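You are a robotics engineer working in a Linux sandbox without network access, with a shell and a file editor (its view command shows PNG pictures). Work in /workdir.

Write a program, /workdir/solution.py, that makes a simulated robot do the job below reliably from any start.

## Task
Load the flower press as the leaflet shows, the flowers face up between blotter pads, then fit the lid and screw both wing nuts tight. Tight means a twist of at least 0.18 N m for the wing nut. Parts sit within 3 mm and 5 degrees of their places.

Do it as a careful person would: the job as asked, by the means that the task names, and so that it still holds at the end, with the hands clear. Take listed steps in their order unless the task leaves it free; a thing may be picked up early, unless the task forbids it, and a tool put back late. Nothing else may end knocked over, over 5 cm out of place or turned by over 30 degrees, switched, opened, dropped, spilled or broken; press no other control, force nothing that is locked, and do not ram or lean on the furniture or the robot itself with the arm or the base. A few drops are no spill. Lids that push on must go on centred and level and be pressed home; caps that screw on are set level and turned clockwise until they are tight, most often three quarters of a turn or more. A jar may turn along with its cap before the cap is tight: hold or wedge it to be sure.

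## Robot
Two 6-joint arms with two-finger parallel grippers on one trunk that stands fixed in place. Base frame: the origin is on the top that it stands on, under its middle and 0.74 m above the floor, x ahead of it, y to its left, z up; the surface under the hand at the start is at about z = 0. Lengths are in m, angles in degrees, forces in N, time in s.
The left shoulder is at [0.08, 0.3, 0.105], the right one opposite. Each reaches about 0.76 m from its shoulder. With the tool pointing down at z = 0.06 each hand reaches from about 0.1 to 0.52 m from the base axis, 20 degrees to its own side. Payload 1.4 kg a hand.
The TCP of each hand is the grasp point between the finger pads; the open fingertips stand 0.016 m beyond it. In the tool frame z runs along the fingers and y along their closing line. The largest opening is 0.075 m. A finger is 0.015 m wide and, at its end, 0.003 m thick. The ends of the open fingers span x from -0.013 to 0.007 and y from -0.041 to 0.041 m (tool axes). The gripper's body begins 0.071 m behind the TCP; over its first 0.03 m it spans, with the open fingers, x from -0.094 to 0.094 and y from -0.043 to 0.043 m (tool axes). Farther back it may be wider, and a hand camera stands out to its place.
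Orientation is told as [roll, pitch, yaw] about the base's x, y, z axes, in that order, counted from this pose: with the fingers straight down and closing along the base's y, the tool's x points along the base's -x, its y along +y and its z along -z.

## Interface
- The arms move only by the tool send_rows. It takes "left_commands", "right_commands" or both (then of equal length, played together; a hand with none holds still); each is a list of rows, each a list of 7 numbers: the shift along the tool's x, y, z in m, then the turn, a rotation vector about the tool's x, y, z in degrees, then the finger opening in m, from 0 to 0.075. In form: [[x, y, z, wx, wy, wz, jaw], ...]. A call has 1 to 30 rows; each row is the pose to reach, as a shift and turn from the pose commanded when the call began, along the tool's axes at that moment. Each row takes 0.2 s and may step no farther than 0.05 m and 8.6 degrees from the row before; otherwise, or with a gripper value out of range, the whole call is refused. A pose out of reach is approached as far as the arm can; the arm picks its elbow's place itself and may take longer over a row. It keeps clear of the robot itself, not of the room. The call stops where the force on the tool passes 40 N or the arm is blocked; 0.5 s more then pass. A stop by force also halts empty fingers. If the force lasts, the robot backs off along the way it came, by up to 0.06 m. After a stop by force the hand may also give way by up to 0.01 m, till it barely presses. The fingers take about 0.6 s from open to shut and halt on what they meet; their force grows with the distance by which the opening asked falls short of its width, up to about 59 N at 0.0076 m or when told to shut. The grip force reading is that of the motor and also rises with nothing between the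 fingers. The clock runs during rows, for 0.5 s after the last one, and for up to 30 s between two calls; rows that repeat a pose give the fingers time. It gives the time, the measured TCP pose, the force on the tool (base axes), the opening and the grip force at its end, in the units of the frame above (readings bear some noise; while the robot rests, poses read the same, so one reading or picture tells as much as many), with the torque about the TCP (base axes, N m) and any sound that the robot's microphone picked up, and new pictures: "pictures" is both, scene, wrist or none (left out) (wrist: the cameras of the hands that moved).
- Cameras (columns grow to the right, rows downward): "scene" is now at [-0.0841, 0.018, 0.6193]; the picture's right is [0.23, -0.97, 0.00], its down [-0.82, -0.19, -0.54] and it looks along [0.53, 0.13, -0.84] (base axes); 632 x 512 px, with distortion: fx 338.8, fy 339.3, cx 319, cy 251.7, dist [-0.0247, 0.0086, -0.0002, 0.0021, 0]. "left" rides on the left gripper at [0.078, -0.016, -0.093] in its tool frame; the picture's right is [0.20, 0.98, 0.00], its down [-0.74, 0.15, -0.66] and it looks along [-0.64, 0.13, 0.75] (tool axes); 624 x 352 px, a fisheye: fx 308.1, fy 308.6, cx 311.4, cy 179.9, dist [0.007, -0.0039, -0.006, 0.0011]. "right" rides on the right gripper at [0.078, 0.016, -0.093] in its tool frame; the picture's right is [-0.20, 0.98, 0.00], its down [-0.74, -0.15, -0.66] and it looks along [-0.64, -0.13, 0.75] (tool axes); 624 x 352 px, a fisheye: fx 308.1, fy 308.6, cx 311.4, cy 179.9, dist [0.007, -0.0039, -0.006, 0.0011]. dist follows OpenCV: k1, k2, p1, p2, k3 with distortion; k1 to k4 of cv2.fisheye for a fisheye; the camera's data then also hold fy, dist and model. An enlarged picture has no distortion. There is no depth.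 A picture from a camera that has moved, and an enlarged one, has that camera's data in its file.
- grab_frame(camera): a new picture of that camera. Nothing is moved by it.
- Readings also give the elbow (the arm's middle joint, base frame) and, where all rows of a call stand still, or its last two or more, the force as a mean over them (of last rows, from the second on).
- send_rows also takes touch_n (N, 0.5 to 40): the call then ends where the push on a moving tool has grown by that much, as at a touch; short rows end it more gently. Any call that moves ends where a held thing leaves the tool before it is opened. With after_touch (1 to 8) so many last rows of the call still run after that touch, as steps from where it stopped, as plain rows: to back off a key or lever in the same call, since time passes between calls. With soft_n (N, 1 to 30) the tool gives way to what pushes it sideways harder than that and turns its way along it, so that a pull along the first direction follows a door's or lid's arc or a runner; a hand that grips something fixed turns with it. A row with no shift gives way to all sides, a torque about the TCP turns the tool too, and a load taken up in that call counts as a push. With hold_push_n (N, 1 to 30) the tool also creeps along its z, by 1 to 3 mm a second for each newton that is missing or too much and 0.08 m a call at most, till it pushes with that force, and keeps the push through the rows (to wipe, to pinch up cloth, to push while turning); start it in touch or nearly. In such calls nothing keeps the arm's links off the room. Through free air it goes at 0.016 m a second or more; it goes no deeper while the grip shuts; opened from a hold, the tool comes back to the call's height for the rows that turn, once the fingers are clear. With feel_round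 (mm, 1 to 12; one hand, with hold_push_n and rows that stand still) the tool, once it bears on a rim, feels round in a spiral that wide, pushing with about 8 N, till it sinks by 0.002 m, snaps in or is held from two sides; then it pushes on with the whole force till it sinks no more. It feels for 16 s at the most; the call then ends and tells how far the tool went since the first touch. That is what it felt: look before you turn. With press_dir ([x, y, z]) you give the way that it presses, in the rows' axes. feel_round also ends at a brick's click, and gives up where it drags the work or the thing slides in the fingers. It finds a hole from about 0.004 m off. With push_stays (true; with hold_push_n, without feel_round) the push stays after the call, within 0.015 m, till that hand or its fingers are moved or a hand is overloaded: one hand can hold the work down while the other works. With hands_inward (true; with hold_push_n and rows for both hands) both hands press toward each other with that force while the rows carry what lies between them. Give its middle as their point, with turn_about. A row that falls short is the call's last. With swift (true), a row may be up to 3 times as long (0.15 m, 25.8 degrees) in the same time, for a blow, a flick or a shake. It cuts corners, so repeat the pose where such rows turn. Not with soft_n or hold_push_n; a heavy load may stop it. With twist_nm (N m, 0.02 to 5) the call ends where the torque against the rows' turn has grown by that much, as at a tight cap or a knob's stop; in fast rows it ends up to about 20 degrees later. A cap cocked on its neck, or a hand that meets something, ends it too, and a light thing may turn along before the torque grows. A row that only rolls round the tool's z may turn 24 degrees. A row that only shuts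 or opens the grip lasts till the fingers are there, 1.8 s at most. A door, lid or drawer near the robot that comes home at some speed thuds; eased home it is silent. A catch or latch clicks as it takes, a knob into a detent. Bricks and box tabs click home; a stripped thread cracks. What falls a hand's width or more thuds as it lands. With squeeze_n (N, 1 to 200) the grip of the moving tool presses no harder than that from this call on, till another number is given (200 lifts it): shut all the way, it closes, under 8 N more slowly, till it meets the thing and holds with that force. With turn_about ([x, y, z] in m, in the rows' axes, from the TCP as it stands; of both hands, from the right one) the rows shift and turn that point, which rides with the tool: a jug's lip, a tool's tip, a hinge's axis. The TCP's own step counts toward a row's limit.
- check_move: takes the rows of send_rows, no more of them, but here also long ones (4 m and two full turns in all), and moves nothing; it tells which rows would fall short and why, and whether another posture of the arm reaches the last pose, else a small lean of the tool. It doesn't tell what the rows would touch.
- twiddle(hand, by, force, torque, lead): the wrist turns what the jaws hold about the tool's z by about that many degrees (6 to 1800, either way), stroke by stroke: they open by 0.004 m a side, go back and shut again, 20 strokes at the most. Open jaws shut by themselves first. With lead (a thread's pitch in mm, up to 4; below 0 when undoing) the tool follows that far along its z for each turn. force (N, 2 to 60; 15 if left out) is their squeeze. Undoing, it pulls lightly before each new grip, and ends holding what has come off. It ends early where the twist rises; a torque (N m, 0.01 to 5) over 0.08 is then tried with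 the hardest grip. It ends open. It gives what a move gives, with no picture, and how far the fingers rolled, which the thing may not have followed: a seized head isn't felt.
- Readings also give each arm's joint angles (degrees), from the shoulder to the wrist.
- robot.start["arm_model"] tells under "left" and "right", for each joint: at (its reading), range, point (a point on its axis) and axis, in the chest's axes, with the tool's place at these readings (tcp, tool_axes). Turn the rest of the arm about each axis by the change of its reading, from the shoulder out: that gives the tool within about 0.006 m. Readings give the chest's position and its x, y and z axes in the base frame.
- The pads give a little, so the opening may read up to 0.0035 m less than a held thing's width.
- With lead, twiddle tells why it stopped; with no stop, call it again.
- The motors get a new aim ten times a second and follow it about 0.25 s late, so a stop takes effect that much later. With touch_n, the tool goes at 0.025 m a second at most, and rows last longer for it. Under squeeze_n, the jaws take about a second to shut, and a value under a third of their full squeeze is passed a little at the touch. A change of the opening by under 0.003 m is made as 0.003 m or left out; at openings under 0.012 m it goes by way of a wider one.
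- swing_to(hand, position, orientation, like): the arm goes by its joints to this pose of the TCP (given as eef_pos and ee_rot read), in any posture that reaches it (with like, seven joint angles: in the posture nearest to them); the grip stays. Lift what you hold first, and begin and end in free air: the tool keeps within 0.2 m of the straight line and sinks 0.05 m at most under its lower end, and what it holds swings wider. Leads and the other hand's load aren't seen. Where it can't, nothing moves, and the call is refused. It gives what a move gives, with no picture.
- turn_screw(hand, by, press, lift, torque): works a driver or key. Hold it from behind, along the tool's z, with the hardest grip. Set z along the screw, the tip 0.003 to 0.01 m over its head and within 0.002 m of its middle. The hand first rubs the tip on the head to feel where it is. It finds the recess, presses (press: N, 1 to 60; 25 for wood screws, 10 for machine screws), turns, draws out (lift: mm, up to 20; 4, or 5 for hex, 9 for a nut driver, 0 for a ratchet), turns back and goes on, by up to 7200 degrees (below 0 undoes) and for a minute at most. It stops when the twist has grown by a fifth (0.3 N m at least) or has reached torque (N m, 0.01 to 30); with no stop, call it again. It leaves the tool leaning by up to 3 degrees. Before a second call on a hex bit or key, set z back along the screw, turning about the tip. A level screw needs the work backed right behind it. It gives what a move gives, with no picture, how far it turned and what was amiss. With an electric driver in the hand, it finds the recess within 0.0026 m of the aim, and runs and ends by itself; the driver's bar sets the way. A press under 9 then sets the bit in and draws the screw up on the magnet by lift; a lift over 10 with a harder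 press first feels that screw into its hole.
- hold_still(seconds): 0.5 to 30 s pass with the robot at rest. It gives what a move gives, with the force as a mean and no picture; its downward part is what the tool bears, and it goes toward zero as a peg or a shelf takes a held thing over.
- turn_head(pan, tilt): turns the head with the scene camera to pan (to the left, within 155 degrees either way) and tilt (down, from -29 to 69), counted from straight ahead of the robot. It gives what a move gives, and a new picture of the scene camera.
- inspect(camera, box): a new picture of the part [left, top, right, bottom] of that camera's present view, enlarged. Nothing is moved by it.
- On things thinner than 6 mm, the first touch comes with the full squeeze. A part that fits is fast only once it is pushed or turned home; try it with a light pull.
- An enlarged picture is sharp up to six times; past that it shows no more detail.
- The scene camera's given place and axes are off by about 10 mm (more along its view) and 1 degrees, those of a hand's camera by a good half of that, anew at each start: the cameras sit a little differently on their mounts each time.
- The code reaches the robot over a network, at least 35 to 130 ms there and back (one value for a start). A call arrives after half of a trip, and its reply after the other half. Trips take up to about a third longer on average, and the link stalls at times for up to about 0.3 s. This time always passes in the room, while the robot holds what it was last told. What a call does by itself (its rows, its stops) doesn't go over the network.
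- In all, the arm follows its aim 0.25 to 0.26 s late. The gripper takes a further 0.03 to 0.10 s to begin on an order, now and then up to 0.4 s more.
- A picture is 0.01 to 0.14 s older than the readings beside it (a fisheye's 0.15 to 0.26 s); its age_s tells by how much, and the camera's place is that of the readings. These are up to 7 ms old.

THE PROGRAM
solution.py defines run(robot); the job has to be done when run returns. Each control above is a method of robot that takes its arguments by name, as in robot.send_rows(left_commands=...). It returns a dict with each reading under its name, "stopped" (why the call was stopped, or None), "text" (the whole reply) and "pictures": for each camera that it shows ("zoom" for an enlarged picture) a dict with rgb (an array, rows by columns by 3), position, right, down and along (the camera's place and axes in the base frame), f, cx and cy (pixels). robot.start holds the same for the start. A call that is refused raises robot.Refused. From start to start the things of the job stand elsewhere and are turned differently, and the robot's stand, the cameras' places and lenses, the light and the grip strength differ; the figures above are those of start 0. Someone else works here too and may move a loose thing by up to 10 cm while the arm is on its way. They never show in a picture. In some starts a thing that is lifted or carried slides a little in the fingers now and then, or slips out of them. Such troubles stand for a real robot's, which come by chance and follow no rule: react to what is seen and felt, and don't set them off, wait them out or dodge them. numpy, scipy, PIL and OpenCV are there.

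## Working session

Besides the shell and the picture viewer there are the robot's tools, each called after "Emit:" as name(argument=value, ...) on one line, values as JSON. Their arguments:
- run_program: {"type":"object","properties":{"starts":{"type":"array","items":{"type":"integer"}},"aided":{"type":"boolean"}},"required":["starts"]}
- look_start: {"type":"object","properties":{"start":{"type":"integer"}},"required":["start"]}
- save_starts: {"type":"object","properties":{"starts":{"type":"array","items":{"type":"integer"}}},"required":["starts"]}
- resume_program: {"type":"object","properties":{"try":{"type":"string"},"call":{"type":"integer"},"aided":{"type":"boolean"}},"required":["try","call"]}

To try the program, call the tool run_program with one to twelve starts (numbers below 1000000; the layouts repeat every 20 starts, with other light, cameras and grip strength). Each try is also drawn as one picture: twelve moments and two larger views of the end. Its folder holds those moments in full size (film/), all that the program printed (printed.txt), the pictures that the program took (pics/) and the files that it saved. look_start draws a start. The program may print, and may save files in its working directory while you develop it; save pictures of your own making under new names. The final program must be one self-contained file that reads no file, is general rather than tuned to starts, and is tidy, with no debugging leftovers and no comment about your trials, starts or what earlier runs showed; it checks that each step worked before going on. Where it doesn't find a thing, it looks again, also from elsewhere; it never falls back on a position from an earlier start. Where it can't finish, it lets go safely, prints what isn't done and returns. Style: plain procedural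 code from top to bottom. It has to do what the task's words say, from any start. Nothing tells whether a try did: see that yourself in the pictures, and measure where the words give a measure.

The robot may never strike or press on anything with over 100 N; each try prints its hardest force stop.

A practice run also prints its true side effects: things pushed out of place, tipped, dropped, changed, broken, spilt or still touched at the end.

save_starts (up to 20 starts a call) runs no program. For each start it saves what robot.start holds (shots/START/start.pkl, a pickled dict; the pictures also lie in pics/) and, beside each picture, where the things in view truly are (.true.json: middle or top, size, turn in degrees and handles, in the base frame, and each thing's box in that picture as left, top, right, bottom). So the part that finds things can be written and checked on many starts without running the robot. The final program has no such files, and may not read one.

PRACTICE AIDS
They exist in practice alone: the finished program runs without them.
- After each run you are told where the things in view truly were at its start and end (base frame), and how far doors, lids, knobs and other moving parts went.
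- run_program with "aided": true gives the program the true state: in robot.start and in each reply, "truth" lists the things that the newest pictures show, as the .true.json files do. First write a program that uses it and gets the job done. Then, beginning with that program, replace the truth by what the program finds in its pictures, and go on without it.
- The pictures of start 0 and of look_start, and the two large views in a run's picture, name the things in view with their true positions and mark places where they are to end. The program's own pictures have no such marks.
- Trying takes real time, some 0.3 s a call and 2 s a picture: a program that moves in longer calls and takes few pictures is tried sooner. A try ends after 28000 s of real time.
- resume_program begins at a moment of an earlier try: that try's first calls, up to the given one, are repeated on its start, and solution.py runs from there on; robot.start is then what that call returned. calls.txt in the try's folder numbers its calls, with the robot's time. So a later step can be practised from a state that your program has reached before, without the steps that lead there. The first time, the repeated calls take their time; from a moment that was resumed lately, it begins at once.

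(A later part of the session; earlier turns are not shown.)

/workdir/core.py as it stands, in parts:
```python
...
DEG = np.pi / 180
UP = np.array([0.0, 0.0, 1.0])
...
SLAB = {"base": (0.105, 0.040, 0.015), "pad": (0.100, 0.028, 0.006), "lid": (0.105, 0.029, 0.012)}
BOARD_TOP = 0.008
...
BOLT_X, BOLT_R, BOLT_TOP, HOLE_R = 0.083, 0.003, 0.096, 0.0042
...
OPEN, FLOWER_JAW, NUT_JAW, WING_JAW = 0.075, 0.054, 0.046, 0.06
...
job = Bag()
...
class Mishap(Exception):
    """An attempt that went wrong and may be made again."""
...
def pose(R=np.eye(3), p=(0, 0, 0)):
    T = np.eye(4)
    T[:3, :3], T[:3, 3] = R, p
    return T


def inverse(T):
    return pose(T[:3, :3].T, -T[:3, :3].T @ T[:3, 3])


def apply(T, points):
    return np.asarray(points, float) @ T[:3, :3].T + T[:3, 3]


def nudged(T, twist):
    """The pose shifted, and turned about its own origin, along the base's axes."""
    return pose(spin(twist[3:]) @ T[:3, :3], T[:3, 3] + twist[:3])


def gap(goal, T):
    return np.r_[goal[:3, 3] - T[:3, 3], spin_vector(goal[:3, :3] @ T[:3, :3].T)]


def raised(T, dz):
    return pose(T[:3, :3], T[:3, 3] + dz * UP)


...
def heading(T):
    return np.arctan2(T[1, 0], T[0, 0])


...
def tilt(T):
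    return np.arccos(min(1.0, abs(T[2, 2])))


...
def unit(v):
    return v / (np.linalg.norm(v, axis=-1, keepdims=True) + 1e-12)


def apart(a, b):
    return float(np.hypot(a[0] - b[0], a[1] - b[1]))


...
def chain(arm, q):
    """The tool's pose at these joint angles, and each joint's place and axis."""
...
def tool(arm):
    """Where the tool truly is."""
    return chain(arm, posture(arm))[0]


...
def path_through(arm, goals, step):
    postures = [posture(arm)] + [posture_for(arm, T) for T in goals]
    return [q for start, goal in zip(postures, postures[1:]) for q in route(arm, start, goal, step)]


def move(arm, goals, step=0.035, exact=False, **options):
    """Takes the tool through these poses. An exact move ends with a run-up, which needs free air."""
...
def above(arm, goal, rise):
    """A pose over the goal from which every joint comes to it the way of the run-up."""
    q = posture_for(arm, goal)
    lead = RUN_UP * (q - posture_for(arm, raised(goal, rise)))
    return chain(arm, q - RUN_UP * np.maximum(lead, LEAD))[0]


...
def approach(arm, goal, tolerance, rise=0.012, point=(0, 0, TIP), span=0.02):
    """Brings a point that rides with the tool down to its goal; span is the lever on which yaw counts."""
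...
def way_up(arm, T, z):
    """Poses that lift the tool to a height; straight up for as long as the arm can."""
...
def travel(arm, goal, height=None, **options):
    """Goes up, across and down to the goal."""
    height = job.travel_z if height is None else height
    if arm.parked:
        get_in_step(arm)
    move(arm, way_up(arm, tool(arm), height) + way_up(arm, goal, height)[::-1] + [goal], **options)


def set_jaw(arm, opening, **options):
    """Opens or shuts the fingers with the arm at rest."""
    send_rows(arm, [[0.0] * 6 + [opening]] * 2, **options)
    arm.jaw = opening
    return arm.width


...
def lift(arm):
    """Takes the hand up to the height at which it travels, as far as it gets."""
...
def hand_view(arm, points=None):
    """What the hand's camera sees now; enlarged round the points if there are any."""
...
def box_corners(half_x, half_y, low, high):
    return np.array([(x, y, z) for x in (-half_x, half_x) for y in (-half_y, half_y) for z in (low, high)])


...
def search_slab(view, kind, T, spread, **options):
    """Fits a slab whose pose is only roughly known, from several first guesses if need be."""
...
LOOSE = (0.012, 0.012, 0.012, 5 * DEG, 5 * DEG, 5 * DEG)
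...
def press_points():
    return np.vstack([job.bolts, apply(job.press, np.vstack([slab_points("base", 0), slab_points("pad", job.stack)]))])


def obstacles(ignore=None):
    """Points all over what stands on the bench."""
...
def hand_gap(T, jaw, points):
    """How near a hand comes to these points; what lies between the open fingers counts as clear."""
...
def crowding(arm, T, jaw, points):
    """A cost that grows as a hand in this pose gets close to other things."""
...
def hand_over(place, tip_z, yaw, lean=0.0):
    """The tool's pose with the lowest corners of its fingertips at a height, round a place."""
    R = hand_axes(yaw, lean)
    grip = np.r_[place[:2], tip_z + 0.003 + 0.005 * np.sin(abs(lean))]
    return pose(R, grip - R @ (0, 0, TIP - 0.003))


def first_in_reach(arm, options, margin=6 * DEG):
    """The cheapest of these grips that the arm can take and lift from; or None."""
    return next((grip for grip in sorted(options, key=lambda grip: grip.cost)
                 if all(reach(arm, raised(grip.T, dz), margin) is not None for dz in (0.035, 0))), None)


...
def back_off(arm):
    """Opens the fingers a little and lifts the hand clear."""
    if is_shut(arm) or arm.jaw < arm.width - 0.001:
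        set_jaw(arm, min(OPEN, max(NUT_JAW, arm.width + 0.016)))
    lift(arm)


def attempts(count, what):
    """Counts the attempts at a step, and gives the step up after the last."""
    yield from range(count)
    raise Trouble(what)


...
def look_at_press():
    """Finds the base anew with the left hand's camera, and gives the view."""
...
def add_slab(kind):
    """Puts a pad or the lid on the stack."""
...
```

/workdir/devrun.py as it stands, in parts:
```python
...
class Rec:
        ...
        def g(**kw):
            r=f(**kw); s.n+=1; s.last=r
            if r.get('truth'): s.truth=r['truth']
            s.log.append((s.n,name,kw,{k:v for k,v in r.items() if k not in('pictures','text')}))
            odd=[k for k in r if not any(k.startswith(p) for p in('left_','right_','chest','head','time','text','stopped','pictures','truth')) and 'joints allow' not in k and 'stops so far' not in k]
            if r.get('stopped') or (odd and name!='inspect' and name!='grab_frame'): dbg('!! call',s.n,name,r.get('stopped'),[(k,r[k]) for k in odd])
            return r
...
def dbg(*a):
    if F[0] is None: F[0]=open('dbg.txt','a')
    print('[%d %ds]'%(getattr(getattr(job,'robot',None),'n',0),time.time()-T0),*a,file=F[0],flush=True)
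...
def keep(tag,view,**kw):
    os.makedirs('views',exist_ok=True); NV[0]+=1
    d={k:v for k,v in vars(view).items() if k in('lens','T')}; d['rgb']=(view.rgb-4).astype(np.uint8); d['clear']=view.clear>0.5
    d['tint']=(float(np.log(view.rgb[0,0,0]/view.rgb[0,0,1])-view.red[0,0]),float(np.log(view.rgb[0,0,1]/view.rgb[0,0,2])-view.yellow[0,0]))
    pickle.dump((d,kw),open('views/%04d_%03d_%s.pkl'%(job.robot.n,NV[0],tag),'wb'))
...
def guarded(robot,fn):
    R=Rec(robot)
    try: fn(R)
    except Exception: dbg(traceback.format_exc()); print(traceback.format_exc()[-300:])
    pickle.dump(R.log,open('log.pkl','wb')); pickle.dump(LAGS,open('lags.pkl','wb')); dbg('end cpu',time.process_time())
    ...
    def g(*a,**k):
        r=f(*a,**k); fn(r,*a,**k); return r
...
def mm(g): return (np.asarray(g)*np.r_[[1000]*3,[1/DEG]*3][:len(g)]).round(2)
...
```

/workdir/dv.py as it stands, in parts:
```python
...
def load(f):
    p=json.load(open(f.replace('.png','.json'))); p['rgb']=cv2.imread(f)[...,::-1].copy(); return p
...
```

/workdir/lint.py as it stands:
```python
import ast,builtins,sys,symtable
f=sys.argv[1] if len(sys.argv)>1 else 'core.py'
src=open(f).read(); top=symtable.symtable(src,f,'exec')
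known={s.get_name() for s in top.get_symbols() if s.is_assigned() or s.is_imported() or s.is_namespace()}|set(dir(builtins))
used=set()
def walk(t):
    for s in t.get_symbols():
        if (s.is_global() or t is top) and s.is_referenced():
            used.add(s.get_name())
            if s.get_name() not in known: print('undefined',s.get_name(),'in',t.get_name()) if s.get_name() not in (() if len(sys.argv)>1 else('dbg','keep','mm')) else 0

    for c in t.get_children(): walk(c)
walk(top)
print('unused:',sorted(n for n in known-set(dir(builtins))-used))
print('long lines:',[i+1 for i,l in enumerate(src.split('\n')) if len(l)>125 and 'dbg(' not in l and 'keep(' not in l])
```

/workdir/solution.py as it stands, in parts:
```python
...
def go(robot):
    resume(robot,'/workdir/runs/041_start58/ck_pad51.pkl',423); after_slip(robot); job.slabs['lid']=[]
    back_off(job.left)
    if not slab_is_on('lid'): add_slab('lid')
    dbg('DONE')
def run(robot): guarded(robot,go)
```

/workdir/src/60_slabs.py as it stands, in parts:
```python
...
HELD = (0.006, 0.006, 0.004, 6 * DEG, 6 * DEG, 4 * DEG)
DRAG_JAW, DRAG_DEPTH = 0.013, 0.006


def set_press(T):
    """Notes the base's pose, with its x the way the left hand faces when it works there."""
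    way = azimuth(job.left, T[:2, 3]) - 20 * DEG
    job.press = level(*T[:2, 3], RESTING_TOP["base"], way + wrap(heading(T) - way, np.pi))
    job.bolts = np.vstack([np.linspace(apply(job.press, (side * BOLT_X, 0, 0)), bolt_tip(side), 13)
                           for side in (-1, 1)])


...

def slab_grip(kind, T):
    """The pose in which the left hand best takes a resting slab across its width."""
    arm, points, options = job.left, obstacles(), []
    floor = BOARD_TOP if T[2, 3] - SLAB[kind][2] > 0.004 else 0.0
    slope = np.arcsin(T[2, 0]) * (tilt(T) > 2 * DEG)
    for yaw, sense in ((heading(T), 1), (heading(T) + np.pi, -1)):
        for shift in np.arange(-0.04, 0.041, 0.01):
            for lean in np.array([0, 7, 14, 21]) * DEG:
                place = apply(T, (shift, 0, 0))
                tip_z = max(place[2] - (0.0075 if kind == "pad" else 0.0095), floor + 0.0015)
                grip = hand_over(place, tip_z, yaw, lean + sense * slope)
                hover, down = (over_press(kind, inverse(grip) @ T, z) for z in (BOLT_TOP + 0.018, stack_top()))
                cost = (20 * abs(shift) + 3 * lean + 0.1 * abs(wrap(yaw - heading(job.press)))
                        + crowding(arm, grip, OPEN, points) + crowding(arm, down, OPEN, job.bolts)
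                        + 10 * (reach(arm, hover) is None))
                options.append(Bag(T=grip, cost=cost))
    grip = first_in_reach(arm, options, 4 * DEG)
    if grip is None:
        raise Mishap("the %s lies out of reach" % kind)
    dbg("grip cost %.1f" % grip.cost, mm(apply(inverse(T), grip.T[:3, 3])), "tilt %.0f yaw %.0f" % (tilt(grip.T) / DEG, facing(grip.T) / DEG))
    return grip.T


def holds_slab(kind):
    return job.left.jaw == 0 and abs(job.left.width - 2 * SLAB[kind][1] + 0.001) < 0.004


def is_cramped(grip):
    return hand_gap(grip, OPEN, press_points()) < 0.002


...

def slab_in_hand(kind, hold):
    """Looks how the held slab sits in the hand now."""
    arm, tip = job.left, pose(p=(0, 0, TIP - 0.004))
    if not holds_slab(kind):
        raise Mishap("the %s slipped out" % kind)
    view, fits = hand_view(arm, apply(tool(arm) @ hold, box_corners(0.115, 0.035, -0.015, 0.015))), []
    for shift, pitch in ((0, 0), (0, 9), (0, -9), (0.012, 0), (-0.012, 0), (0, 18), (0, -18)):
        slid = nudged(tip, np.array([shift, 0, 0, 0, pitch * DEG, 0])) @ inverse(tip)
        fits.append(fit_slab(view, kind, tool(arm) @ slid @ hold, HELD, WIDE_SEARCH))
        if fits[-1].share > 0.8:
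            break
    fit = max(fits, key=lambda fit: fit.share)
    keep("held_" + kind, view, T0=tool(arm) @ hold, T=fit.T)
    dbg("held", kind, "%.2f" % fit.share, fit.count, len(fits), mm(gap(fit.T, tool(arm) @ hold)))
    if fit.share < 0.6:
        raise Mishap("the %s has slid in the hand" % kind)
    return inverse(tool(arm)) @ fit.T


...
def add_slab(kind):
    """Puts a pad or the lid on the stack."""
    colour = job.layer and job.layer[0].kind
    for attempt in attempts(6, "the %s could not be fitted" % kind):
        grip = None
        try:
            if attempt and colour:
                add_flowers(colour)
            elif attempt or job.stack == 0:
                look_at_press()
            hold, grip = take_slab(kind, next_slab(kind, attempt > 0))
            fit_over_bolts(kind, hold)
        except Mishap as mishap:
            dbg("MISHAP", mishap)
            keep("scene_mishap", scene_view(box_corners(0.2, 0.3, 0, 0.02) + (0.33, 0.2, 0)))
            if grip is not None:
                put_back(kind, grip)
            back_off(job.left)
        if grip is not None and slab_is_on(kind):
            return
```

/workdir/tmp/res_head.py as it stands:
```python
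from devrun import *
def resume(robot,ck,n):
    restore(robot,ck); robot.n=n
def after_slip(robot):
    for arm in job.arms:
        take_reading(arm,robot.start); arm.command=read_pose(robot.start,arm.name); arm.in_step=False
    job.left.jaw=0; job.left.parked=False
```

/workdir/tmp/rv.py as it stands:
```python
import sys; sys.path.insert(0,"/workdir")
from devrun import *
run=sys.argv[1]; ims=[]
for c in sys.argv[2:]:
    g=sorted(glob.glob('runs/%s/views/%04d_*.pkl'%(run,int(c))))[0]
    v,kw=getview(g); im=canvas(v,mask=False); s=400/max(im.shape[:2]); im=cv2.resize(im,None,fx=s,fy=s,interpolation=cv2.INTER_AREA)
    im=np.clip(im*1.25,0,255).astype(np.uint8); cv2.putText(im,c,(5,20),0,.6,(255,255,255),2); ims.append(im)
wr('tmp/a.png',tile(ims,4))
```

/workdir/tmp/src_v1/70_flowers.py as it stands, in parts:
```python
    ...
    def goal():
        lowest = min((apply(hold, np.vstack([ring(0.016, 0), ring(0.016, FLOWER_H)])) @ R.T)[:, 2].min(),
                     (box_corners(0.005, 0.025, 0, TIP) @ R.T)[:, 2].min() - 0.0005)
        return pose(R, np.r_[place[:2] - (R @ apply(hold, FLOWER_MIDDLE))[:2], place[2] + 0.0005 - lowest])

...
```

```bash
cd /workdir; python3 - <<'E'
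p='src/60_slabs.py'; s=open(p).read()
a=s.index('def is_cramped'); b=s.index('def slab_in_hand')
s=s[:a]+'''def is_cramped(T, jaw=OPEN):
    return hand_gap(T, jaw, press_points()) < 0.002


def at_slab_end(kind, T, jaw, depths, asides=(0,)):
    """The best way for the left hand, low and facing outward, through these depths into an end of a slab."""
    (length, width, thick), points, options = SLAB[kind], obstacles(), []
    for end, yaw in ((1, heading(T)), (-1, heading(T) + np.pi)):
        tip_z = tip_height(kind, T, apply(T, [(end * length, y, 0) for y in (-width, width)])[:, 2].min())
        for aside in asides:
            places = apply(T, [(end * (length - depth), aside, -thick / 2) for depth in depths])
            for lean in np.array([0, -8, -16]) * DEG:
                way = [hand_over(place, tip_z, yaw, lean) for place in places]
                cost = 20 * abs(aside) - lean + sum(crowding(job.left, each, jaw, points) for each in way)
                options.append(Bag(T=way[0], way=way, cost=cost))
    best = first_in_reach(job.left, options, 4 * DEG)
    if best is None:
        raise Mishap("the %s lies out of reach" % kind)
    dbg("  end cost %.1f" % best.cost, [mm(apply(inverse(T), w[:3, 3])) for w in best.way], "tilt %.0f" % (tilt(best.T) / DEG), "gap %.1f" % (1000 * hand_gap(best.way[-1], jaw, press_points())))
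    return best.way


def make_room(kind, T, grip):
    """Draws a slab away from the press by one end till the grip has room; if no end is free, pushes one out."""
    arm, jaw, (x, y, _) = job.left, 2 * SLAB[kind][1] + 0.009, apply(inverse(job.press), T[:3, 3])
    away = unit(job.press[:3, :3] @ (x - np.clip(x, -BOLT_X, BOLT_X), y, 0))
    far = next((far for far in np.arange(0.01, 0.04, 0.005)
                if hand_gap(grip, OPEN, press_points() - far * away) > 0.008), 0.04)
    end, = at_slab_end(kind, T, jaw, [0.004])
    dbg("ROOM", mm(far * away), mm(apply(inverse(job.press), T[:3, 3])), "tilt %.0f" % (tilt(T) / DEG), is_cramped(end, jaw))
    if is_cramped(end, jaw):
        before, after = at_slab_end(kind, T, PUSH_JAW, [-0.014, 0.012], [-0.012, 0, 0.012])
        travel(arm, above(arm, before, 0.02), exact=True, jaw=PUSH_JAW)
        approach(arm, before, 0.0015)
        move(arm, [raised(after, 0.0015), raised(before, 0.004)], 0.004)
        lift(arm)
    else:
        travel(arm, above(arm, end, 0.03), exact=True, jaw=jaw)
        approach(arm, end, 0.0012, 0.03)
        set_jaw(arm, 0.0, squeeze_n=25)
        dbg("  width", arm.width)
        move(arm, [nudged(tool(arm), np.r_[far * away + 0.002 * UP, 0, 0, 0])], 0.004)
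        dbg("  drawn", mm(gap(tool(arm), end)), arm.width)


def take_slab(kind, T):
    """Picks up a pad or the lid; gives its pose in the hand and the pose in which it was taken."""
    arm, grip = job.left, slab_grip(kind, T)
    for looks in range(3):
        if is_cramped(grip):
            make_room(kind, T, grip)
            raise Mishap("the %s lay too near the press" % kind)
        if looks and np.linalg.norm(gap(grip, tool(arm))[3:]) < 20 * DEG:
            break
        travel(arm, above(arm, grip, 0.035), exact=True, jaw=OPEN)
        view = hand_view(arm, apply(T, box_corners(0.11, 0.04, -0.005, 0.005)))
        fit = search_slab(view, kind, T, LOOSE)
        keep("take_" + kind, view, T0=T, T=fit.T)
        dbg("take", kind, "%.2f" % fit.share, fit.count, mm(gap(fit.T, T)))
        if fit.share < 0.65:
            raise Mishap("the %s is no longer where it was" % kind)
        T, grip = fit.T, slab_grip(kind, fit.T)
    approach(arm, grip, 0.0012, 0.016, span=0.04)
    set_jaw(arm, 0.0, squeeze_n=25)
    dbg("width", arm.width, arm.reply["left_grasp_force"])
    if not holds_slab(kind):
        raise Mishap("the %s was not gripped" % kind)
    return inverse(tool(arm)) @ T, tool(arm)


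'''+s[b:]
s=s.replace('DRAG_JAW, DRAG_DEPTH = 0.013, 0.006\n','PUSH_JAW = 0.016\n')
s=s.replace('''def slab_grip(kind, T):
    """The pose in which the left hand best takes a resting slab across its width."""
    arm, points, options = job.left, obstacles(), []
    floor = BOARD_TOP if T[2, 3] - SLAB[kind][2] > 0.004 else 0.0
''','''def tip_height(kind, T, top):
    """How low the fingertips go beside a resting slab where its top is at this height."""
    floor = BOARD_TOP if T[2, 3] - SLAB[kind][2] > 0.004 else 0.0
    return max(top - (0.0075 if kind == "pad" else 0.0095), floor + 0.0015)


def slab_grip(kind, T):
    """The pose in which the left hand best takes a resting slab across its width."""
    arm, points, options = job.left, obstacles(), []
''')
s=s.replace('''                tip_z = max(place[2] - (0.0075 if kind == "pad" else 0.0095), floor + 0.0015)
                grip = hand_over(place, tip_z, yaw, lean + sense * slope)
''','''                grip = hand_over(place, tip_height(kind, T, place[2]), yaw, lean + sense * slope)
''')
s=s.replace('for attempt in attempts(6, "the %s could not be fitted" % kind):','for attempt in attempts(8, "the %s could not be fitted" % kind):')
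open(p,'w').write(s)
E
./build.sh; python3 lint.py; sed -i "s/    dbg('DONE')/    dbg('DONE'); robot.grab_frame(camera='scene')/" solution.py; cat > tmp/eg.py <<'E'
import sys; sys.path.insert(0,"/workdir")
from devrun import *
core.dbg=print
for run,ck,f in (('041_start58','ck_pad51','0435'),('041_start59','ck_pad51','0413'),('041_start59','ck_pad51','0439')):
    vars(job).update(pickle.load(open('runs/%s/%s.pkl'%(run,ck),'rb'))[1]); job.slabs['lid']=[]
    P=[pickle.load(open(g,'rb'))[1]['T'] for g in sorted(glob.glob('runs/%s/views/*press.pkl'%run)) if g.split('/')[-1][:4]<f][-1]; set_press(P)
    T=pickle.load(open(glob.glob('runs/%s/views/%s*'%(run,f))[0],'rb'))[1]['T']
    print(run,mm(apply(inverse(job.press),T[:3,3])),tilt(T)/DEG)
    x=apply(inverse(job.press),T[:3,3])[0]
    for sh in (x,10e-3,5e-3,0):
        T2=pose(T[:3,:3],T[:3,3]+(sh-x)*job.press[:3,0]); print(' shift',sh)
        at_slab_end('lid',T2,0.067,[0.004]); at_slab_end('lid',T2,PUSH_JAW,[-0.014,0.012],[-0.012,0,0.012])
E
python3 tmp/eg.py
```

```text
unused: ['run']
long lines: []
041_start58 [-24.96 -68.81   5.92] 20.02324633650679
 shift -0.02495518335823846
  end cost 0.0 [array([101.  ,  -0.78,  -3.86])] tilt 0 gap 13.9
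  end cost 0.0 [array([119.  ,  -0.79,  -3.85]), array([93.  , -0.78, -3.86])] tilt 0 gap 10.9
 shift 0.01
  end cost 1.8 [array([-102.81,   -0.95,   -3.39])] tilt 8 gap 0.3
  end cost 0.2 [array([119.  ,   9.81,   0.01]), array([93.  ,  9.81, -0.  ])] tilt 0 gap 12.0
 shift 0.005
  end cost 4.7 [array([-102.81,   -0.95,   -3.39])] tilt 8 gap -4.6
  end cost 0.2 [array([119.  ,   9.81,   0.01]), array([93.  ,  9.81, -0.  ])] tilt 0 gap 12.0
 shift 0
  end cost 6.8 [array([-101.  ,   -0.76,   -3.92])] tilt 0 gap -8.3
  end cost 0.2 [array([119.  ,   9.81,   0.01]), array([93.  ,  9.81, -0.  ])] tilt 0 gap 12.0
041_start59 [-12.19  80.88  -2.25] 0.11196709006240595
 shift -0.012193003227148877
  end cost 0.7 [array([102.81,  -0.03,   7.01])] tilt 8 gap 2.3
  end cost 0.0 [array([119.  ,  -0.02,   6.45]), array([93.  , -0.02,  6.44])] tilt 0 gap 15.1
 shift 0.01
  end cost 1.7 [array([104.58,  -0.03,   7.32])] tilt 16 gap 0.6
  end cost 0.0 [array([119.  ,  -0.02,   6.45]), array([93.  , -0.02,  6.44])] tilt 0 gap 15.1
 shift 0.005
  end cost 1.3 [array([104.58,  -0.03,   7.32])] tilt 16 gap 1.2
  end cost 0.0 [array([119.  ,  -0.02,   6.45]), array([93.  , -0.02,  6.44])] tilt 0 gap 15.1
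 shift 0
  end cost 1.0 [array([102.81,  -0.03,   7.01])] tilt 8 gap 1.5
  end cost 0.0 [array([119.  ,  -0.02,   6.45]), array([93.  , -0.02,  6.44])] tilt 0 gap 15.1
041_start59 [-8.19 86.54 -2.43] 0.21510786371479168
 shift -0.008193163441741258
  end cost 0.1 [array([102.81,   0.05,   6.96])] tilt 8 gap 8.1
  end cost 0.0 [array([119.  ,   0.05,   6.39]), array([93.  ,  0.05,  6.39])] tilt 0 gap 21.3
 shift 0.01
  end cost 0.8 [array([104.58,   0.05,   7.27])] tilt 16 gap 3.1
  end cost 0.0 [array([119.  ,   0.05,   6.39]), array([93.  ,  0.05,  6.39])] tilt 0 gap 21.3
 shift 0.005
  end cost 0.4 [array([104.58,   0.05,   7.27])] tilt 16 gap 6.7
  end cost 0.0 [array([119.  ,   0.05,   6.39]), array([93.  ,  0.05,  6.39])] tilt 0 gap 21.3
 shift 0
  end cost 0.3 [array([104.58,   0.05,   7.27])] tilt 16 gap 7.9
  end cost 0.0 [array([119.  ,   0.05,   6.39]), array([93.  ,  0.05,  6.39])] tilt 0 gap 21.2
```

Emit:
resume_program(try="041_start58", call=423, aided=true)

```text
start 58: the program ran to its end; ended at 1049 s after 41 calls; force stops 0; side effects: none; picture: runs/043_start58/film.png
truly, at the start (base frame, m): press base middle [0.377, 0.12, 0.052], turned -90.0 degrees; blotter pad middle [0.241, 0.36, 0.019], turned -90.0 degrees; yellow chrysanthemum head middle [0.404, -0.111, 0.013], turned 1.0 degrees; yellow chrysanthemum head middle [0.53, -0.13, 0.013], turned -9.0 degrees; yellow chrysanthemum head middle [0.457, -0.121, 0.013], turned -86.0 degrees; blotter pad middle [0.325, 0.36, 0.019], turned -90.0 degrees; purple aster head middle [0.322, -0.121, 0.013], turned -10.0 degrees; purple aster head middle [0.367, -0.045, 0.013], turned 8.0 degrees; purple aster head middle [0.456, -0.208, 0.013], turned -159.0 degrees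; blotter pad middle [0.409, 0.36, 0.019], turned -90.0 degrees; pink daisy head middle [0.383, -0.234, 0.011], turned 10.0 degrees; pink daisy head middle [0.222, -0.004, 0.013], turned 138.0 degrees; pink daisy head middle [0.492, -0.068, 0.013], turned 180.0 degrees; blotter pad middle [0.493, 0.36, 0.019], turned -90.0 degrees; press lid middle [0.489, 0.12, 0.014], turned -90.0 degrees; wing nut middle [0.267, 0.17, 0.017], turned -110.0 degrees
truly, at the end (base frame, m): press base middle [0.377, 0.12, 0.052], turned -90.0 degrees; blotter pad middle [0.377, 0.121, 0.075], turned -90.0 degrees; blotter pad middle [0.377, 0.119, 0.057], turned -90.0 degrees; blotter pad middle [0.378, 0.12, 0.042], turned -90.0 degrees; pink daisy head middle [0.374, 0.119, 0.064], turned -49.0 degrees; pink daisy head middle [0.373, 0.167, 0.064], turned 109.0 degrees; pink daisy head middle [0.373, 0.072, 0.064], turned -74.0 degrees; blotter pad middle [0.377, 0.12, 0.027], turned -90.0 degrees; press lid middle [0.385, 0.122, 0.097], turned 91.0 degrees; wing nut middle [0.267, 0.17, 0.017], turned -110.0 degrees; wing nut middle [0.267, 0.07, 0.017], turned -70.0 degrees; yellow t-shirt middle [0.329, -0.373, 0.032], its own corners (two of the hem, then the upper outer ends) [[0.325, -0.294, 0.001], [0.333, -0.366, 0.001], [0.231, -0.422, 0.001], [0.406, -0.318, 0.001]], the middle of its top edge [0.307, -0.457, 0.005], 20% lying open
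rkdir/core.py", line 1774, in add_slab
    hold, grip = take_slab(kind, next_slab(kind, attempt > 0))
                                 ~~~~~~~~~^^^^^^^^^^^^^^^^^^^
  File "/workdir/core.py", line 1562, in next_slab
    raise Trouble("the %s was not found" % kind)
core.Trouble: the lid was not found
```

```bash
cd /workdir; grep -v glide runs/043_start58/dbg.txt | cut -c1-170 | head -50
```

```text
[427 13s] press 0.98 57 [-0.37 -0.43  0.26 -0.06 -0.02 -0.17]
[427 13s] on top lid 0.26 36 [-3.2   0.51  1.11 -0.3  -0.87 -0.11]
[464 78s] Traceback (most recent call last):
  File "/workdir/devrun.py", line 39, in guarded
    try: fn(R)
         ~~^^^
  File "solution.py", line 6, in go
    if not slab_is_on('lid'): add_slab('lid')
                              ~~~~~~~~^^^^^^^
  File "/workdir/core.py", line 1774, in add_slab
    hold, grip = take_slab(kind, next_slab(kind, attempt > 0))
                                 ~~~~~~~~~^^^^^^^^^^^^^^^^^^^
  File "/workdir/core.py", line 1562, in next_slab
    raise Trouble("the %s was not found" % kind)
core.Trouble: the lid was not found

[464 78s] end cpu 8.923078448
```

```bash
cd /workdir; ls runs/043_start58/views runs/043_start58/film; python3 tmp/rv.py 043_start58 427; python3 - <<'E'
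import cv2,glob,numpy as np
a=cv2.imread('/workdir/tmp/a.png')[:,:400]
fs=sorted(glob.glob('/workdir/runs/043_start58/film/*'))
b=cv2.imread(fs[-1]); print(b.shape); b=cv2.resize(b,None,fx=600/b.shape[0],fy=600/b.shape[0]); a=cv2.resize(a,(600,600))
cv2.imwrite('/workdir/tmp/a.png',np.hstack([a,b]))
E
```

```text
runs/043_start58/film:
00_992s.png
01_992s.png
02_992s.png
03_1045s.png
04_1045s.png
05_1045s.png
06_1045s.png
07_1045s.png
08_1045s.png
09_1049s.png
10_1049s.png
11_1049s.png

runs/043_start58/views:
0427_001_press.pkl
(400, 640, 3)
```

View /workdir/tmp/a.png

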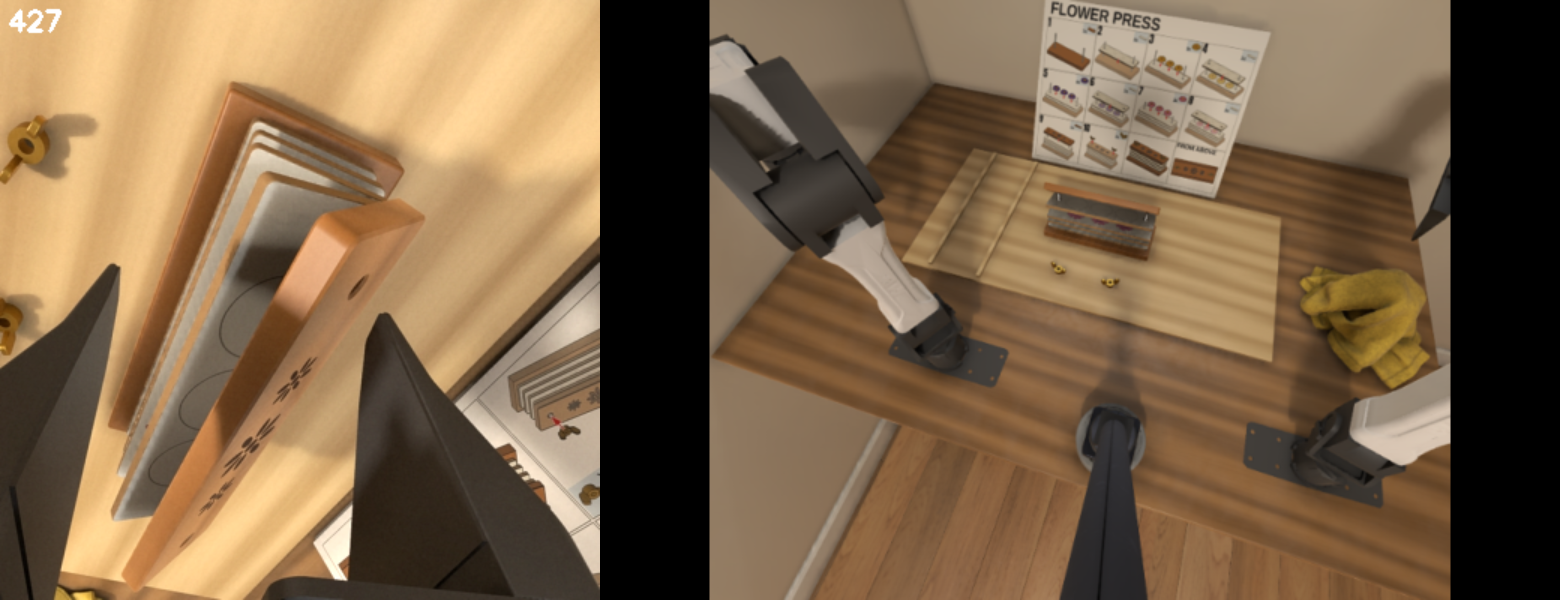

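```bash
cd /workdir; cat > solution.py <<'E'
import sys; sys.path.insert(0,'/workdir'); sys.path.insert(0,'/workdir/tmp')
from res_head import *
def go(robot):
    resume(robot,'/workdir/runs/041_start58/ck_pad51.pkl',428); after_slip(robot); job.slabs['lid']=[]; job.left.jaw=OPEN
    back_off(job.left); look_at_press()
    add_slab('lid')
    dbg('DONE'); robot.grab_frame(camera='scene')
def run(robot): guarded(robot,go)
E
```

```text
(no output)
```

Emit:
resume_program(try="041_start58", call=428, aided=true)

```text
start 58: the program ran to its end; ended at 1131 s after 72 calls; force stops 0; side effects: none; picture: runs/044_start58/film.png
truly, at the start (base frame, m): press base middle [0.377, 0.12, 0.052], turned -90.0 degrees; blotter pad middle [0.241, 0.36, 0.019], turned -90.0 degrees; yellow chrysanthemum head middle [0.404, -0.111, 0.013], turned 1.0 degrees; yellow chrysanthemum head middle [0.53, -0.13, 0.013], turned -9.0 degrees; yellow chrysanthemum head middle [0.457, -0.121, 0.013], turned -86.0 degrees; blotter pad middle [0.325, 0.36, 0.019], turned -90.0 degrees; purple aster head middle [0.322, -0.121, 0.013], turned -10.0 degrees; purple aster head middle [0.367, -0.045, 0.013], turned 8.0 degrees; purple aster head middle [0.456, -0.208, 0.013], turned -159.0 degrees; blotter pad middle [0.409, 0.36, 0.019], turned -90.0 degrees; pink daisy head middle [0.383, -0.234, 0.011], turned 10.0 degrees; pink daisy head middle [0.222, -0.004, 0.013], turned 138.0 degrees; pink daisy head middle [0.492, -0.068, 0.013], turned 180.0 degrees; blotter pad middle [0.493, 0.36, 0.019], turned -90.0 degrees; press lid middle [0.489, 0.12, 0.014], turned -90.0 degrees; wing nut middle [0.267, 0.17, 0.017], turned -110.0 degrees
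truly, at the end (base frame, m): press base middle [0.377, 0.12, 0.052], turned -90.0 degrees; blotter pad middle [0.376, 0.12, 0.071], turned -90.0 degrees; blotter pad middle [0.377, 0.119, 0.057], turned -90.0 degrees; blotter pad middle [0.377, 0.12, 0.042], turned -91.0 degrees; blotter pad middle [0.377, 0.12, 0.027], turned -90.0 degrees; press lid middle [0.377, 0.121, 0.08], turned -90.0 degrees; wing nut middle [0.267, 0.17, 0.017], turned -110.0 degrees; wing nut middle [0.267, 0.07, 0.017], turned -70.0 degrees; press board middle [0.367, 0.12, 0.008], turned -90.0 degrees; yellow t-shirt middle [0.329, -0.373, 0.032], its own corners (two of the hem, then the upper outer ends) [[0.325, -0.294, 0.001], [0.333, -0.366, 0.001], [0.231, -0.422, 0.001], [0.406, -0.318, 0.001]], the middle of its top edge [0.307, -0.457, 0.005], 20% lying open; press leaflet middle [0.642, 0.12, 0.133], turned -90.0 degrees
```

```bash
cd /workdir; grep -v glide runs/044_start58/dbg.txt | cut -c1-170 | head -50
```

```text
[431 18s] press 1.00 58 [-0.99 -0.33  0.33 -0.07  0.    0.04]
[453 53s] grip cost 3.2 [31.74  1.36  7.02] tilt 9 yaw -99
[453 53s]   end cost 2.7 [array([104.37,   1.51,   1.8 ])] tilt 16 gap 14.7
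[453 53s] ROOM [25.  -0.1  0. ] [-4.7  81.46  4.19] tilt 11 False
[458 66s]   width 0.0583
[459 73s]   drawn [24.95 -0.27  1.58  0.53 -0.12 -0.14] 0.0583
[459 73s] MISHAP the lid lay too near the press
[465 86s] press 1.00 58 [ 0.12 -0.06  0.12 -0.08  0.01  0.01]
[474 100s] grip cost 0.5 [-9.97  0.03  6.62] tilt 0 yaw 82
[476 106s] take lid 1.00 180 [-0.61 -0.66  1.09 -0.41 -0.08 -0.17]
[476 107s] grip cost 0.3 [-0.02  0.02  6.5 ] tilt 0 yaw 82
[480 117s] width 0.0576 22.6
[483 136s] held lid 0.94 157 1 [-1.01 -0.56 -2.83 -0.36  0.2  -0.1 ]
[493 164s] first [-0.09  0.11  0.95 -1.02  0.55 -0.04]
[494 165s] held lid 0.92 154 1 [ 0.01 -0.06 -0.14 -0.05 -0.06 -0.04]
[495 170s] down [-0.05 -0.04 -0.37 -1.06  0.51  0.01]
[499 177s] press 1.00 58 [-0.48 -0.18  0.18 -0.07  0.01 -0.09]
[499 177s] on top lid 0.95 133 [0.18 0.86 0.44 0.09 0.25 0.11]
[499 177s] DONE
[500 177s] end cpu 9.599724418
```

```bash
cd /workdir; cat > solution.py <<'E'
import sys; sys.path.insert(0,'/workdir'); sys.path.insert(0,'/workdir/tmp')
from res_head import *
_ic=core.is_cramped; N=[0]
def ic(T,jaw=OPEN):
    if jaw!=OPEN and N[0]==0:
        N[0]=1; return True
    return _ic(T,jaw)
def go(robot):
    resume(robot,'/workdir/runs/041_start58/ck_pad51.pkl',428); after_slip(robot); job.slabs['lid']=[]; job.left.jaw=OPEN
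    back_off(job.left); look_at_press()
    core.is_cramped=ic; N[0]=0
    _d=core.dbg
    add_slab('lid')
    dbg('DONE'); robot.grab_frame(camera='scene')
def run(robot): guarded(robot,go)
E
sed -i 's/, "tilt %.0f" % (tilt(T) \/ DEG), is_cramped(end, jaw))/, "tilt %.0f" % (tilt(T) \/ DEG))/' src/60_slabs.py; ./build.sh
```

```text
(no output)
```

Emit:
resume_program(try="041_start58", call=428, aided=true)

```text
start 58: the program ran to its end; ended at 1156 s after 75 calls; force stops 0; side effects: none; picture: runs/045_start58/film.png
truly, at the start (base frame, m): press base middle [0.377, 0.12, 0.052], turned -90.0 degrees; blotter pad middle [0.241, 0.36, 0.019], turned -90.0 degrees; yellow chrysanthemum head middle [0.404, -0.111, 0.013], turned 1.0 degrees; yellow chrysanthemum head middle [0.53, -0.13, 0.013], turned -9.0 degrees; yellow chrysanthemum head middle [0.457, -0.121, 0.013], turned -86.0 degrees; blotter pad middle [0.325, 0.36, 0.019], turned -90.0 degrees; purple aster head middle [0.322, -0.121, 0.013], turned -10.0 degrees; purple aster head middle [0.367, -0.045, 0.013], turned 8.0 degrees; purple aster head middle [0.456, -0.208, 0.013], turned -159.0 degrees; blotter pad middle [0.409, 0.36, 0.019], turned -90.0 degrees; pink daisy head middle [0.383, -0.234, 0.011], turned 10.0 degrees; pink daisy head middle [0.222, -0.004, 0.013], turned 138.0 degrees; pink daisy head middle [0.492, -0.068, 0.013], turned 180.0 degrees; blotter pad middle [0.493, 0.36, 0.019], turned -90.0 degrees; press lid middle [0.489, 0.12, 0.014], turned -90.0 degrees; wing nut middle [0.267, 0.17, 0.017], turned -110.0 degrees
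truly, at the end (base frame, m): press base middle [0.377, 0.12, 0.052], turned -90.0 degrees; blotter pad middle [0.376, 0.12, 0.071], turned -90.0 degrees; blotter pad middle [0.377, 0.119, 0.057], turned -90.0 degrees; blotter pad middle [0.377, 0.12, 0.042], turned -91.0 degrees; blotter pad middle [0.377, 0.12, 0.027], turned -90.0 degrees; press lid middle [0.376, 0.121, 0.08], turned -90.0 degrees; wing nut middle [0.267, 0.17, 0.017], turned -110.0 degrees; wing nut middle [0.267, 0.07, 0.017], turned -70.0 degrees; press board middle [0.367, 0.12, 0.008], turned -90.0 degrees; yellow t-shirt middle [0.329, -0.373, 0.032], its own corners (two of the hem, then the upper outer ends) [[0.325, -0.294, 0.001], [0.333, -0.366, 0.001], [0.231, -0.422, 0.001], [0.406, -0.318, 0.001]], the middle of its top edge [0.307, -0.457, 0.005], 20% lying open; press leaflet middle [0.642, 0.12, 0.133], turned -90.0 degrees
```

```bash
cd /workdir; grep -v glide runs/045_start58/dbg.txt | cut -c1-170 | head -50
```

```text
[431 3s] press 1.00 58 [-0.9  -0.12  0.19 -0.04  0.    0.05]
[439 16s] grip cost 2.8 [41.75  1.34  7.03] tilt 9 yaw -99
[439 16s]   end cost 0.0 [array([100.8 ,   1.28,   0.74])] tilt 0 gap 8.9
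[439 16s] ROOM [20.   -0.08  0.  ] [-4.09 80.49  5.07] tilt 11
[439 16s]   end cost 0.0 [array([118.79,   1.38,   1.26]), array([92.81,  1.24,  0.52])] tilt 0 gap 23.1
[443 32s] MISHAP the lid lay too near the press
[448 42s] press 1.00 57 [-0.03 -0.44  0.13 -0.03 -0.01 -0.08]
[456 54s] grip cost 6.4 [3.18 0.02 7.31] tilt 14 yaw -97
[456 54s]   end cost 0.3 [array([104.65,   0.04,   7.28])] tilt 16 gap 7.9
[456 54s] ROOM [30.   -0.16  0.  ] [11.2  80.68 -3.6 ] tilt 0
[459 65s]   width 0.0574
[460 71s]   drawn [30.63 -0.2   1.69 -0.16  0.04  0.24] 0.0574
[460 71s] MISHAP the lid lay too near the press
[466 85s] press 1.00 58 [ 0.23  0.36  0.19 -0.06 -0.    0.08]
[475 97s] grip cost 0.4 [1.61 0.04 7.01] tilt 7 yaw -97
[478 105s] take lid 1.00 176 [-0.3   1.02  0.81 -0.15 -0.36 -0.06]
[478 105s] grip cost 0.3 [ 0.01 -0.01  6.5 ] tilt 0 yaw 83
[481 113s] take lid 1.00 176 [-0.03 -1.2  -0.07 -0.22  0.41 -0.08]
[481 114s] grip cost 0.3 [-0.02  0.03  6.5 ] tilt 0 yaw 83
[484 121s] width 0.0576 21.6
[487 140s] held lid 0.93 156 1 [-0.25 -0.06 -4.03 -0.53  0.31 -0.02]
[496 160s] first [-0.09  0.76 -0.22  0.04 -0.16  0.11]
[497 161s] held lid 0.92 154 1 [ 0.01 -0.02 -0.02 -0.02 -0.01 -0.  ]
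[498 165s] down [ 0.98 -0.31  0.37 -0.23 -0.45  0.11]
[502 172s] press 1.00 58 [ 0.1  -0.01  0.2  -0.07  0.    0.03]
[502 172s] on top lid 0.99 137 [-1.37  0.61  0.59  0.03  0.09 -0.07]
[502 172s] DONE
[503 172s] end cpu 8.831646523
```

```bash
cd /workdir; ls runs/041_start53/ck_*; grep -n "left the tool" runs/0[2-4]*/dbg.txt | grep "!!" | cut -c1-110 | wc -l; cat tmp/sl.py | head -30; cat > tmp/drop.py <<'E'
from res_head import *
DROPS=[]
_so=core.swing_over
def so(goal,**options):
    if not DROPS or not options.get('exact'): return _so(goal,**options)
    d=DROPS.pop(0); arm=job.left; here=tool(arm)
    way=way_up(arm,here,TRAVEL_Z+0.004)+way_up(arm,goal,TRAVEL_Z)[::-1]+[goal]
    path=[chain(arm,q)[0] for q in path_through(arm,way,0.005)]
    stop=next(T for T in path if apart(T[:3,3],goal[:3,3])<d)
    move(arm,way_up(arm,here,TRAVEL_Z+0.004)+[stop],0.025); dbg('DROP at',d,mm(tool(arm)[:3,3]))
    set_jaw(arm,OPEN); job.robot.hold_still(seconds=1); set_jaw(arm,0.0)
    raise Mishap('dropped')
core.swing_over=so
def tr():
    job.robot.grab_frame(camera='scene')
E
```

```text
runs/041_start53/ck_cal.pkl
runs/041_start53/ck_lid63.pkl
runs/041_start53/ck_nut_479.pkl
runs/041_start53/ck_nut_555.pkl
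runs/041_start53/ck_nut_606.pkl
runs/041_start53/ck_nut_649.pkl
runs/041_start53/ck_nut_660.pkl
runs/041_start53/ck_nut_673.pkl
runs/041_start53/ck_nut_684.pkl
runs/041_start53/ck_nut_697.pkl
runs/041_start53/ck_nut_708.pkl
runs/041_start53/ck_nut_723.pkl
runs/041_start53/ck_nut_738.pkl
runs/041_start53/ck_nut_751.pkl
runs/041_start53/ck_nut_787.pkl
runs/041_start53/ck_nut_808.pkl
runs/041_start53/ck_nut_828.pkl
runs/041_start53/ck_pad21.pkl
runs/041_start53/ck_pad36.pkl
runs/041_start53/ck_pad51.pkl
runs/041_start53/ck_pad6.pkl
runs/041_start53/ck_pink_392.pkl
runs/041_start53/ck_purple_267.pkl
runs/041_start53/ck_yellow_161.pkl
801
import glob,re,sys,numpy as np
n={'pad':0,'lid':0}; fl=0
for f in sorted(glob.glob('runs/0[2-9]*/dbg.txt')):
    kind=None; first=False; ev=[]
    for l in open(f):
        m=re.match(r'\[(\d+) (\d+)s\] (.*)',l)
        if not m: continue
        c,s=m.group(1),m.group(3)
        if s.startswith('take '): kind=s.split()[1]; first=True
        if s.startswith(('flower ','SCREW','CHECKPOINT')): kind=None
        if kind and s.startswith('width'): n[kind]+=1
        if kind and s.startswith('held '):
            v=np.array(s[s.index('[')+1:s.index(']')].split(),float)
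            if np.abs(v[:3]).max()>2.2 or np.abs(v[3:]).max()>2.5: ev.append('%s %s slide %s'%(c,kind,v.round(1)))
        if kind and s.startswith('MISHAP'): ev.append('%s %s %s'%(c,kind,s[7:75]))
        if 'MISHAP' in s and ('slipped' in s or 'left the tool' in s) and not kind: ev.append('f')
    if any(e!='f' for e in ev): print(f[5:-8],'other slips',ev.count('f'),*['\n     '+e for e in ev if e!='f'][:4])
print(n)
```

```bash
cd /workdir; python3 tmp/sl.py | grep -B1 "left the tool\|slipped" | cut -c1-130 | tail -20; cat > solution.py <<'E'
import sys; sys.path.insert(0,'/workdir'); sys.path.insert(0,'/workdir/tmp')
from drop import *
def go(robot):
    resume(robot,'/workdir/runs/041_start53/ck_yellow_161.pkl',161)
    DROPS[:]=[0.2,0.15]
    add_slab('pad'); dbg('DONE 1'); tr()
    DROPS[:]=[0.11]
    add_slab('pad'); dbg('DONE 2'); tr()
def run(robot): guarded(robot,go)
E
```

```text
029_start12 other slips 1 
     377 lid stopped in row 6 (left hand): the held thing left the tool; the comm
--
     421 lid slide [ 0.6  0.7 -2.6 -0.6 -0.1  0.4] 
     433 lid stopped in row 14 (left hand): the held thing left the tool; the com
040_start45 other slips 1 
     432 pad stopped in row 10 (left hand): the held thing left the tool; the com
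--
041_start58 other slips 1 
     423 lid stopped in row 25 (left hand): the held thing left the tool; the com 
--
     380 pad slide [ 0.1  0.4 -5.6 -0.7  0.1  0.4] 
     397 lid stopped in row 10 (left hand): the held thing left the tool; the com 
     418 lid stopped in row 5 (left hand): the held thing left the tool; the comm
```

Emit:
resume_program(try="041_start53", call=161, aided=true)

```text
start 53: the program ran to its end; ended at 959 s after 268 calls; force stops 0; side effects: none; picture: runs/046_start53/film.png
truly, at the start (base frame, m): press base middle [0.327, 0.12, 0.052], turned -90.0 degrees; blotter pad middle [0.191, 0.36, 0.019], turned -90.0 degrees; yellow chrysanthemum head middle [0.213, -0.008, 0.013], turned -34.0 degrees; yellow chrysanthemum head middle [0.35, -0.204, 0.013], turned -107.0 degrees; yellow chrysanthemum head middle [0.274, -0.211, 0.013], turned 12.0 degrees; blotter pad middle [0.275, 0.36, 0.019], turned -90.0 degrees; purple aster head middle [0.237, -0.113, 0.013], turned -39.0 degrees; purple aster head middle [0.317, -0.045, 0.013], turned 8.0 degrees; purple aster head middle [0.489, -0.123, 0.01], turned -172.0 degrees; blotter pad middle [0.359, 0.36, 0.019], turned -90.0 degrees; pink daisy head middle [0.21, -0.234, 0.011], turned -92.0 degrees; pink daisy head middle [0.339, -0.132, 0.013], turned -120.0 degrees; pink daisy head middle [0.404, -0.028, 0.013], turned -74.0 degrees; blotter pad middle [0.443, 0.36, 0.019], turned -90.0 degrees; press lid middle [0.439, 0.12, 0.014], turned -90.0 degrees; wing nut middle [0.217, 0.17, 0.017], turned -110.0 degrees
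truly, at the end (base frame, m): press base middle [0.324, 0.12, 0.052], turned -89.0 degrees; blotter pad middle [0.191, 0.36, 0.019], turned -90.0 degrees; blotter pad middle [0.324, 0.121, 0.048], turned 91.0 degrees; purple aster head middle [0.237, -0.113, 0.013], turned -39.0 degrees; purple aster head middle [0.317, -0.045, 0.013], turned 8.0 degrees; purple aster head middle [0.489, -0.123, 0.01], turned -172.0 degrees; blotter pad middle [0.323, 0.119, 0.042], turned 91.0 degrees; pink daisy head middle [0.21, -0.234, 0.011], turned -92.0 degrees; pink daisy head middle [0.339, -0.132, 0.013], turned -120.0 degrees; pink daisy head middle [0.404, -0.028, 0.013], turned -74.0 degrees; blotter pad middle [0.325, 0.122, 0.027], turned -89.0 degrees; press lid middle [0.442, 0.12, 0.014], turned -92.0 degrees; wing nut middle [0.208, 0.171, 0.017], turned -120.0 degrees; wing nut middle [0.217, 0.07, 0.017], turned -70.0 degrees; press board middle [0.317, 0.12, 0.008], turned -90.0 degrees; yellow t-shirt middle [0.279, -0.373, 0.032], its own corners (two of the hem, then the upper outer ends) [[0.275, -0.294, 0.001], [0.283, -0.366, 0.001], [0.181, -0.422, 0.001], [0.356, -0.318, 0.001]], the middle of its top edge [0.257, -0.457, 0.005], 20% lying open
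```

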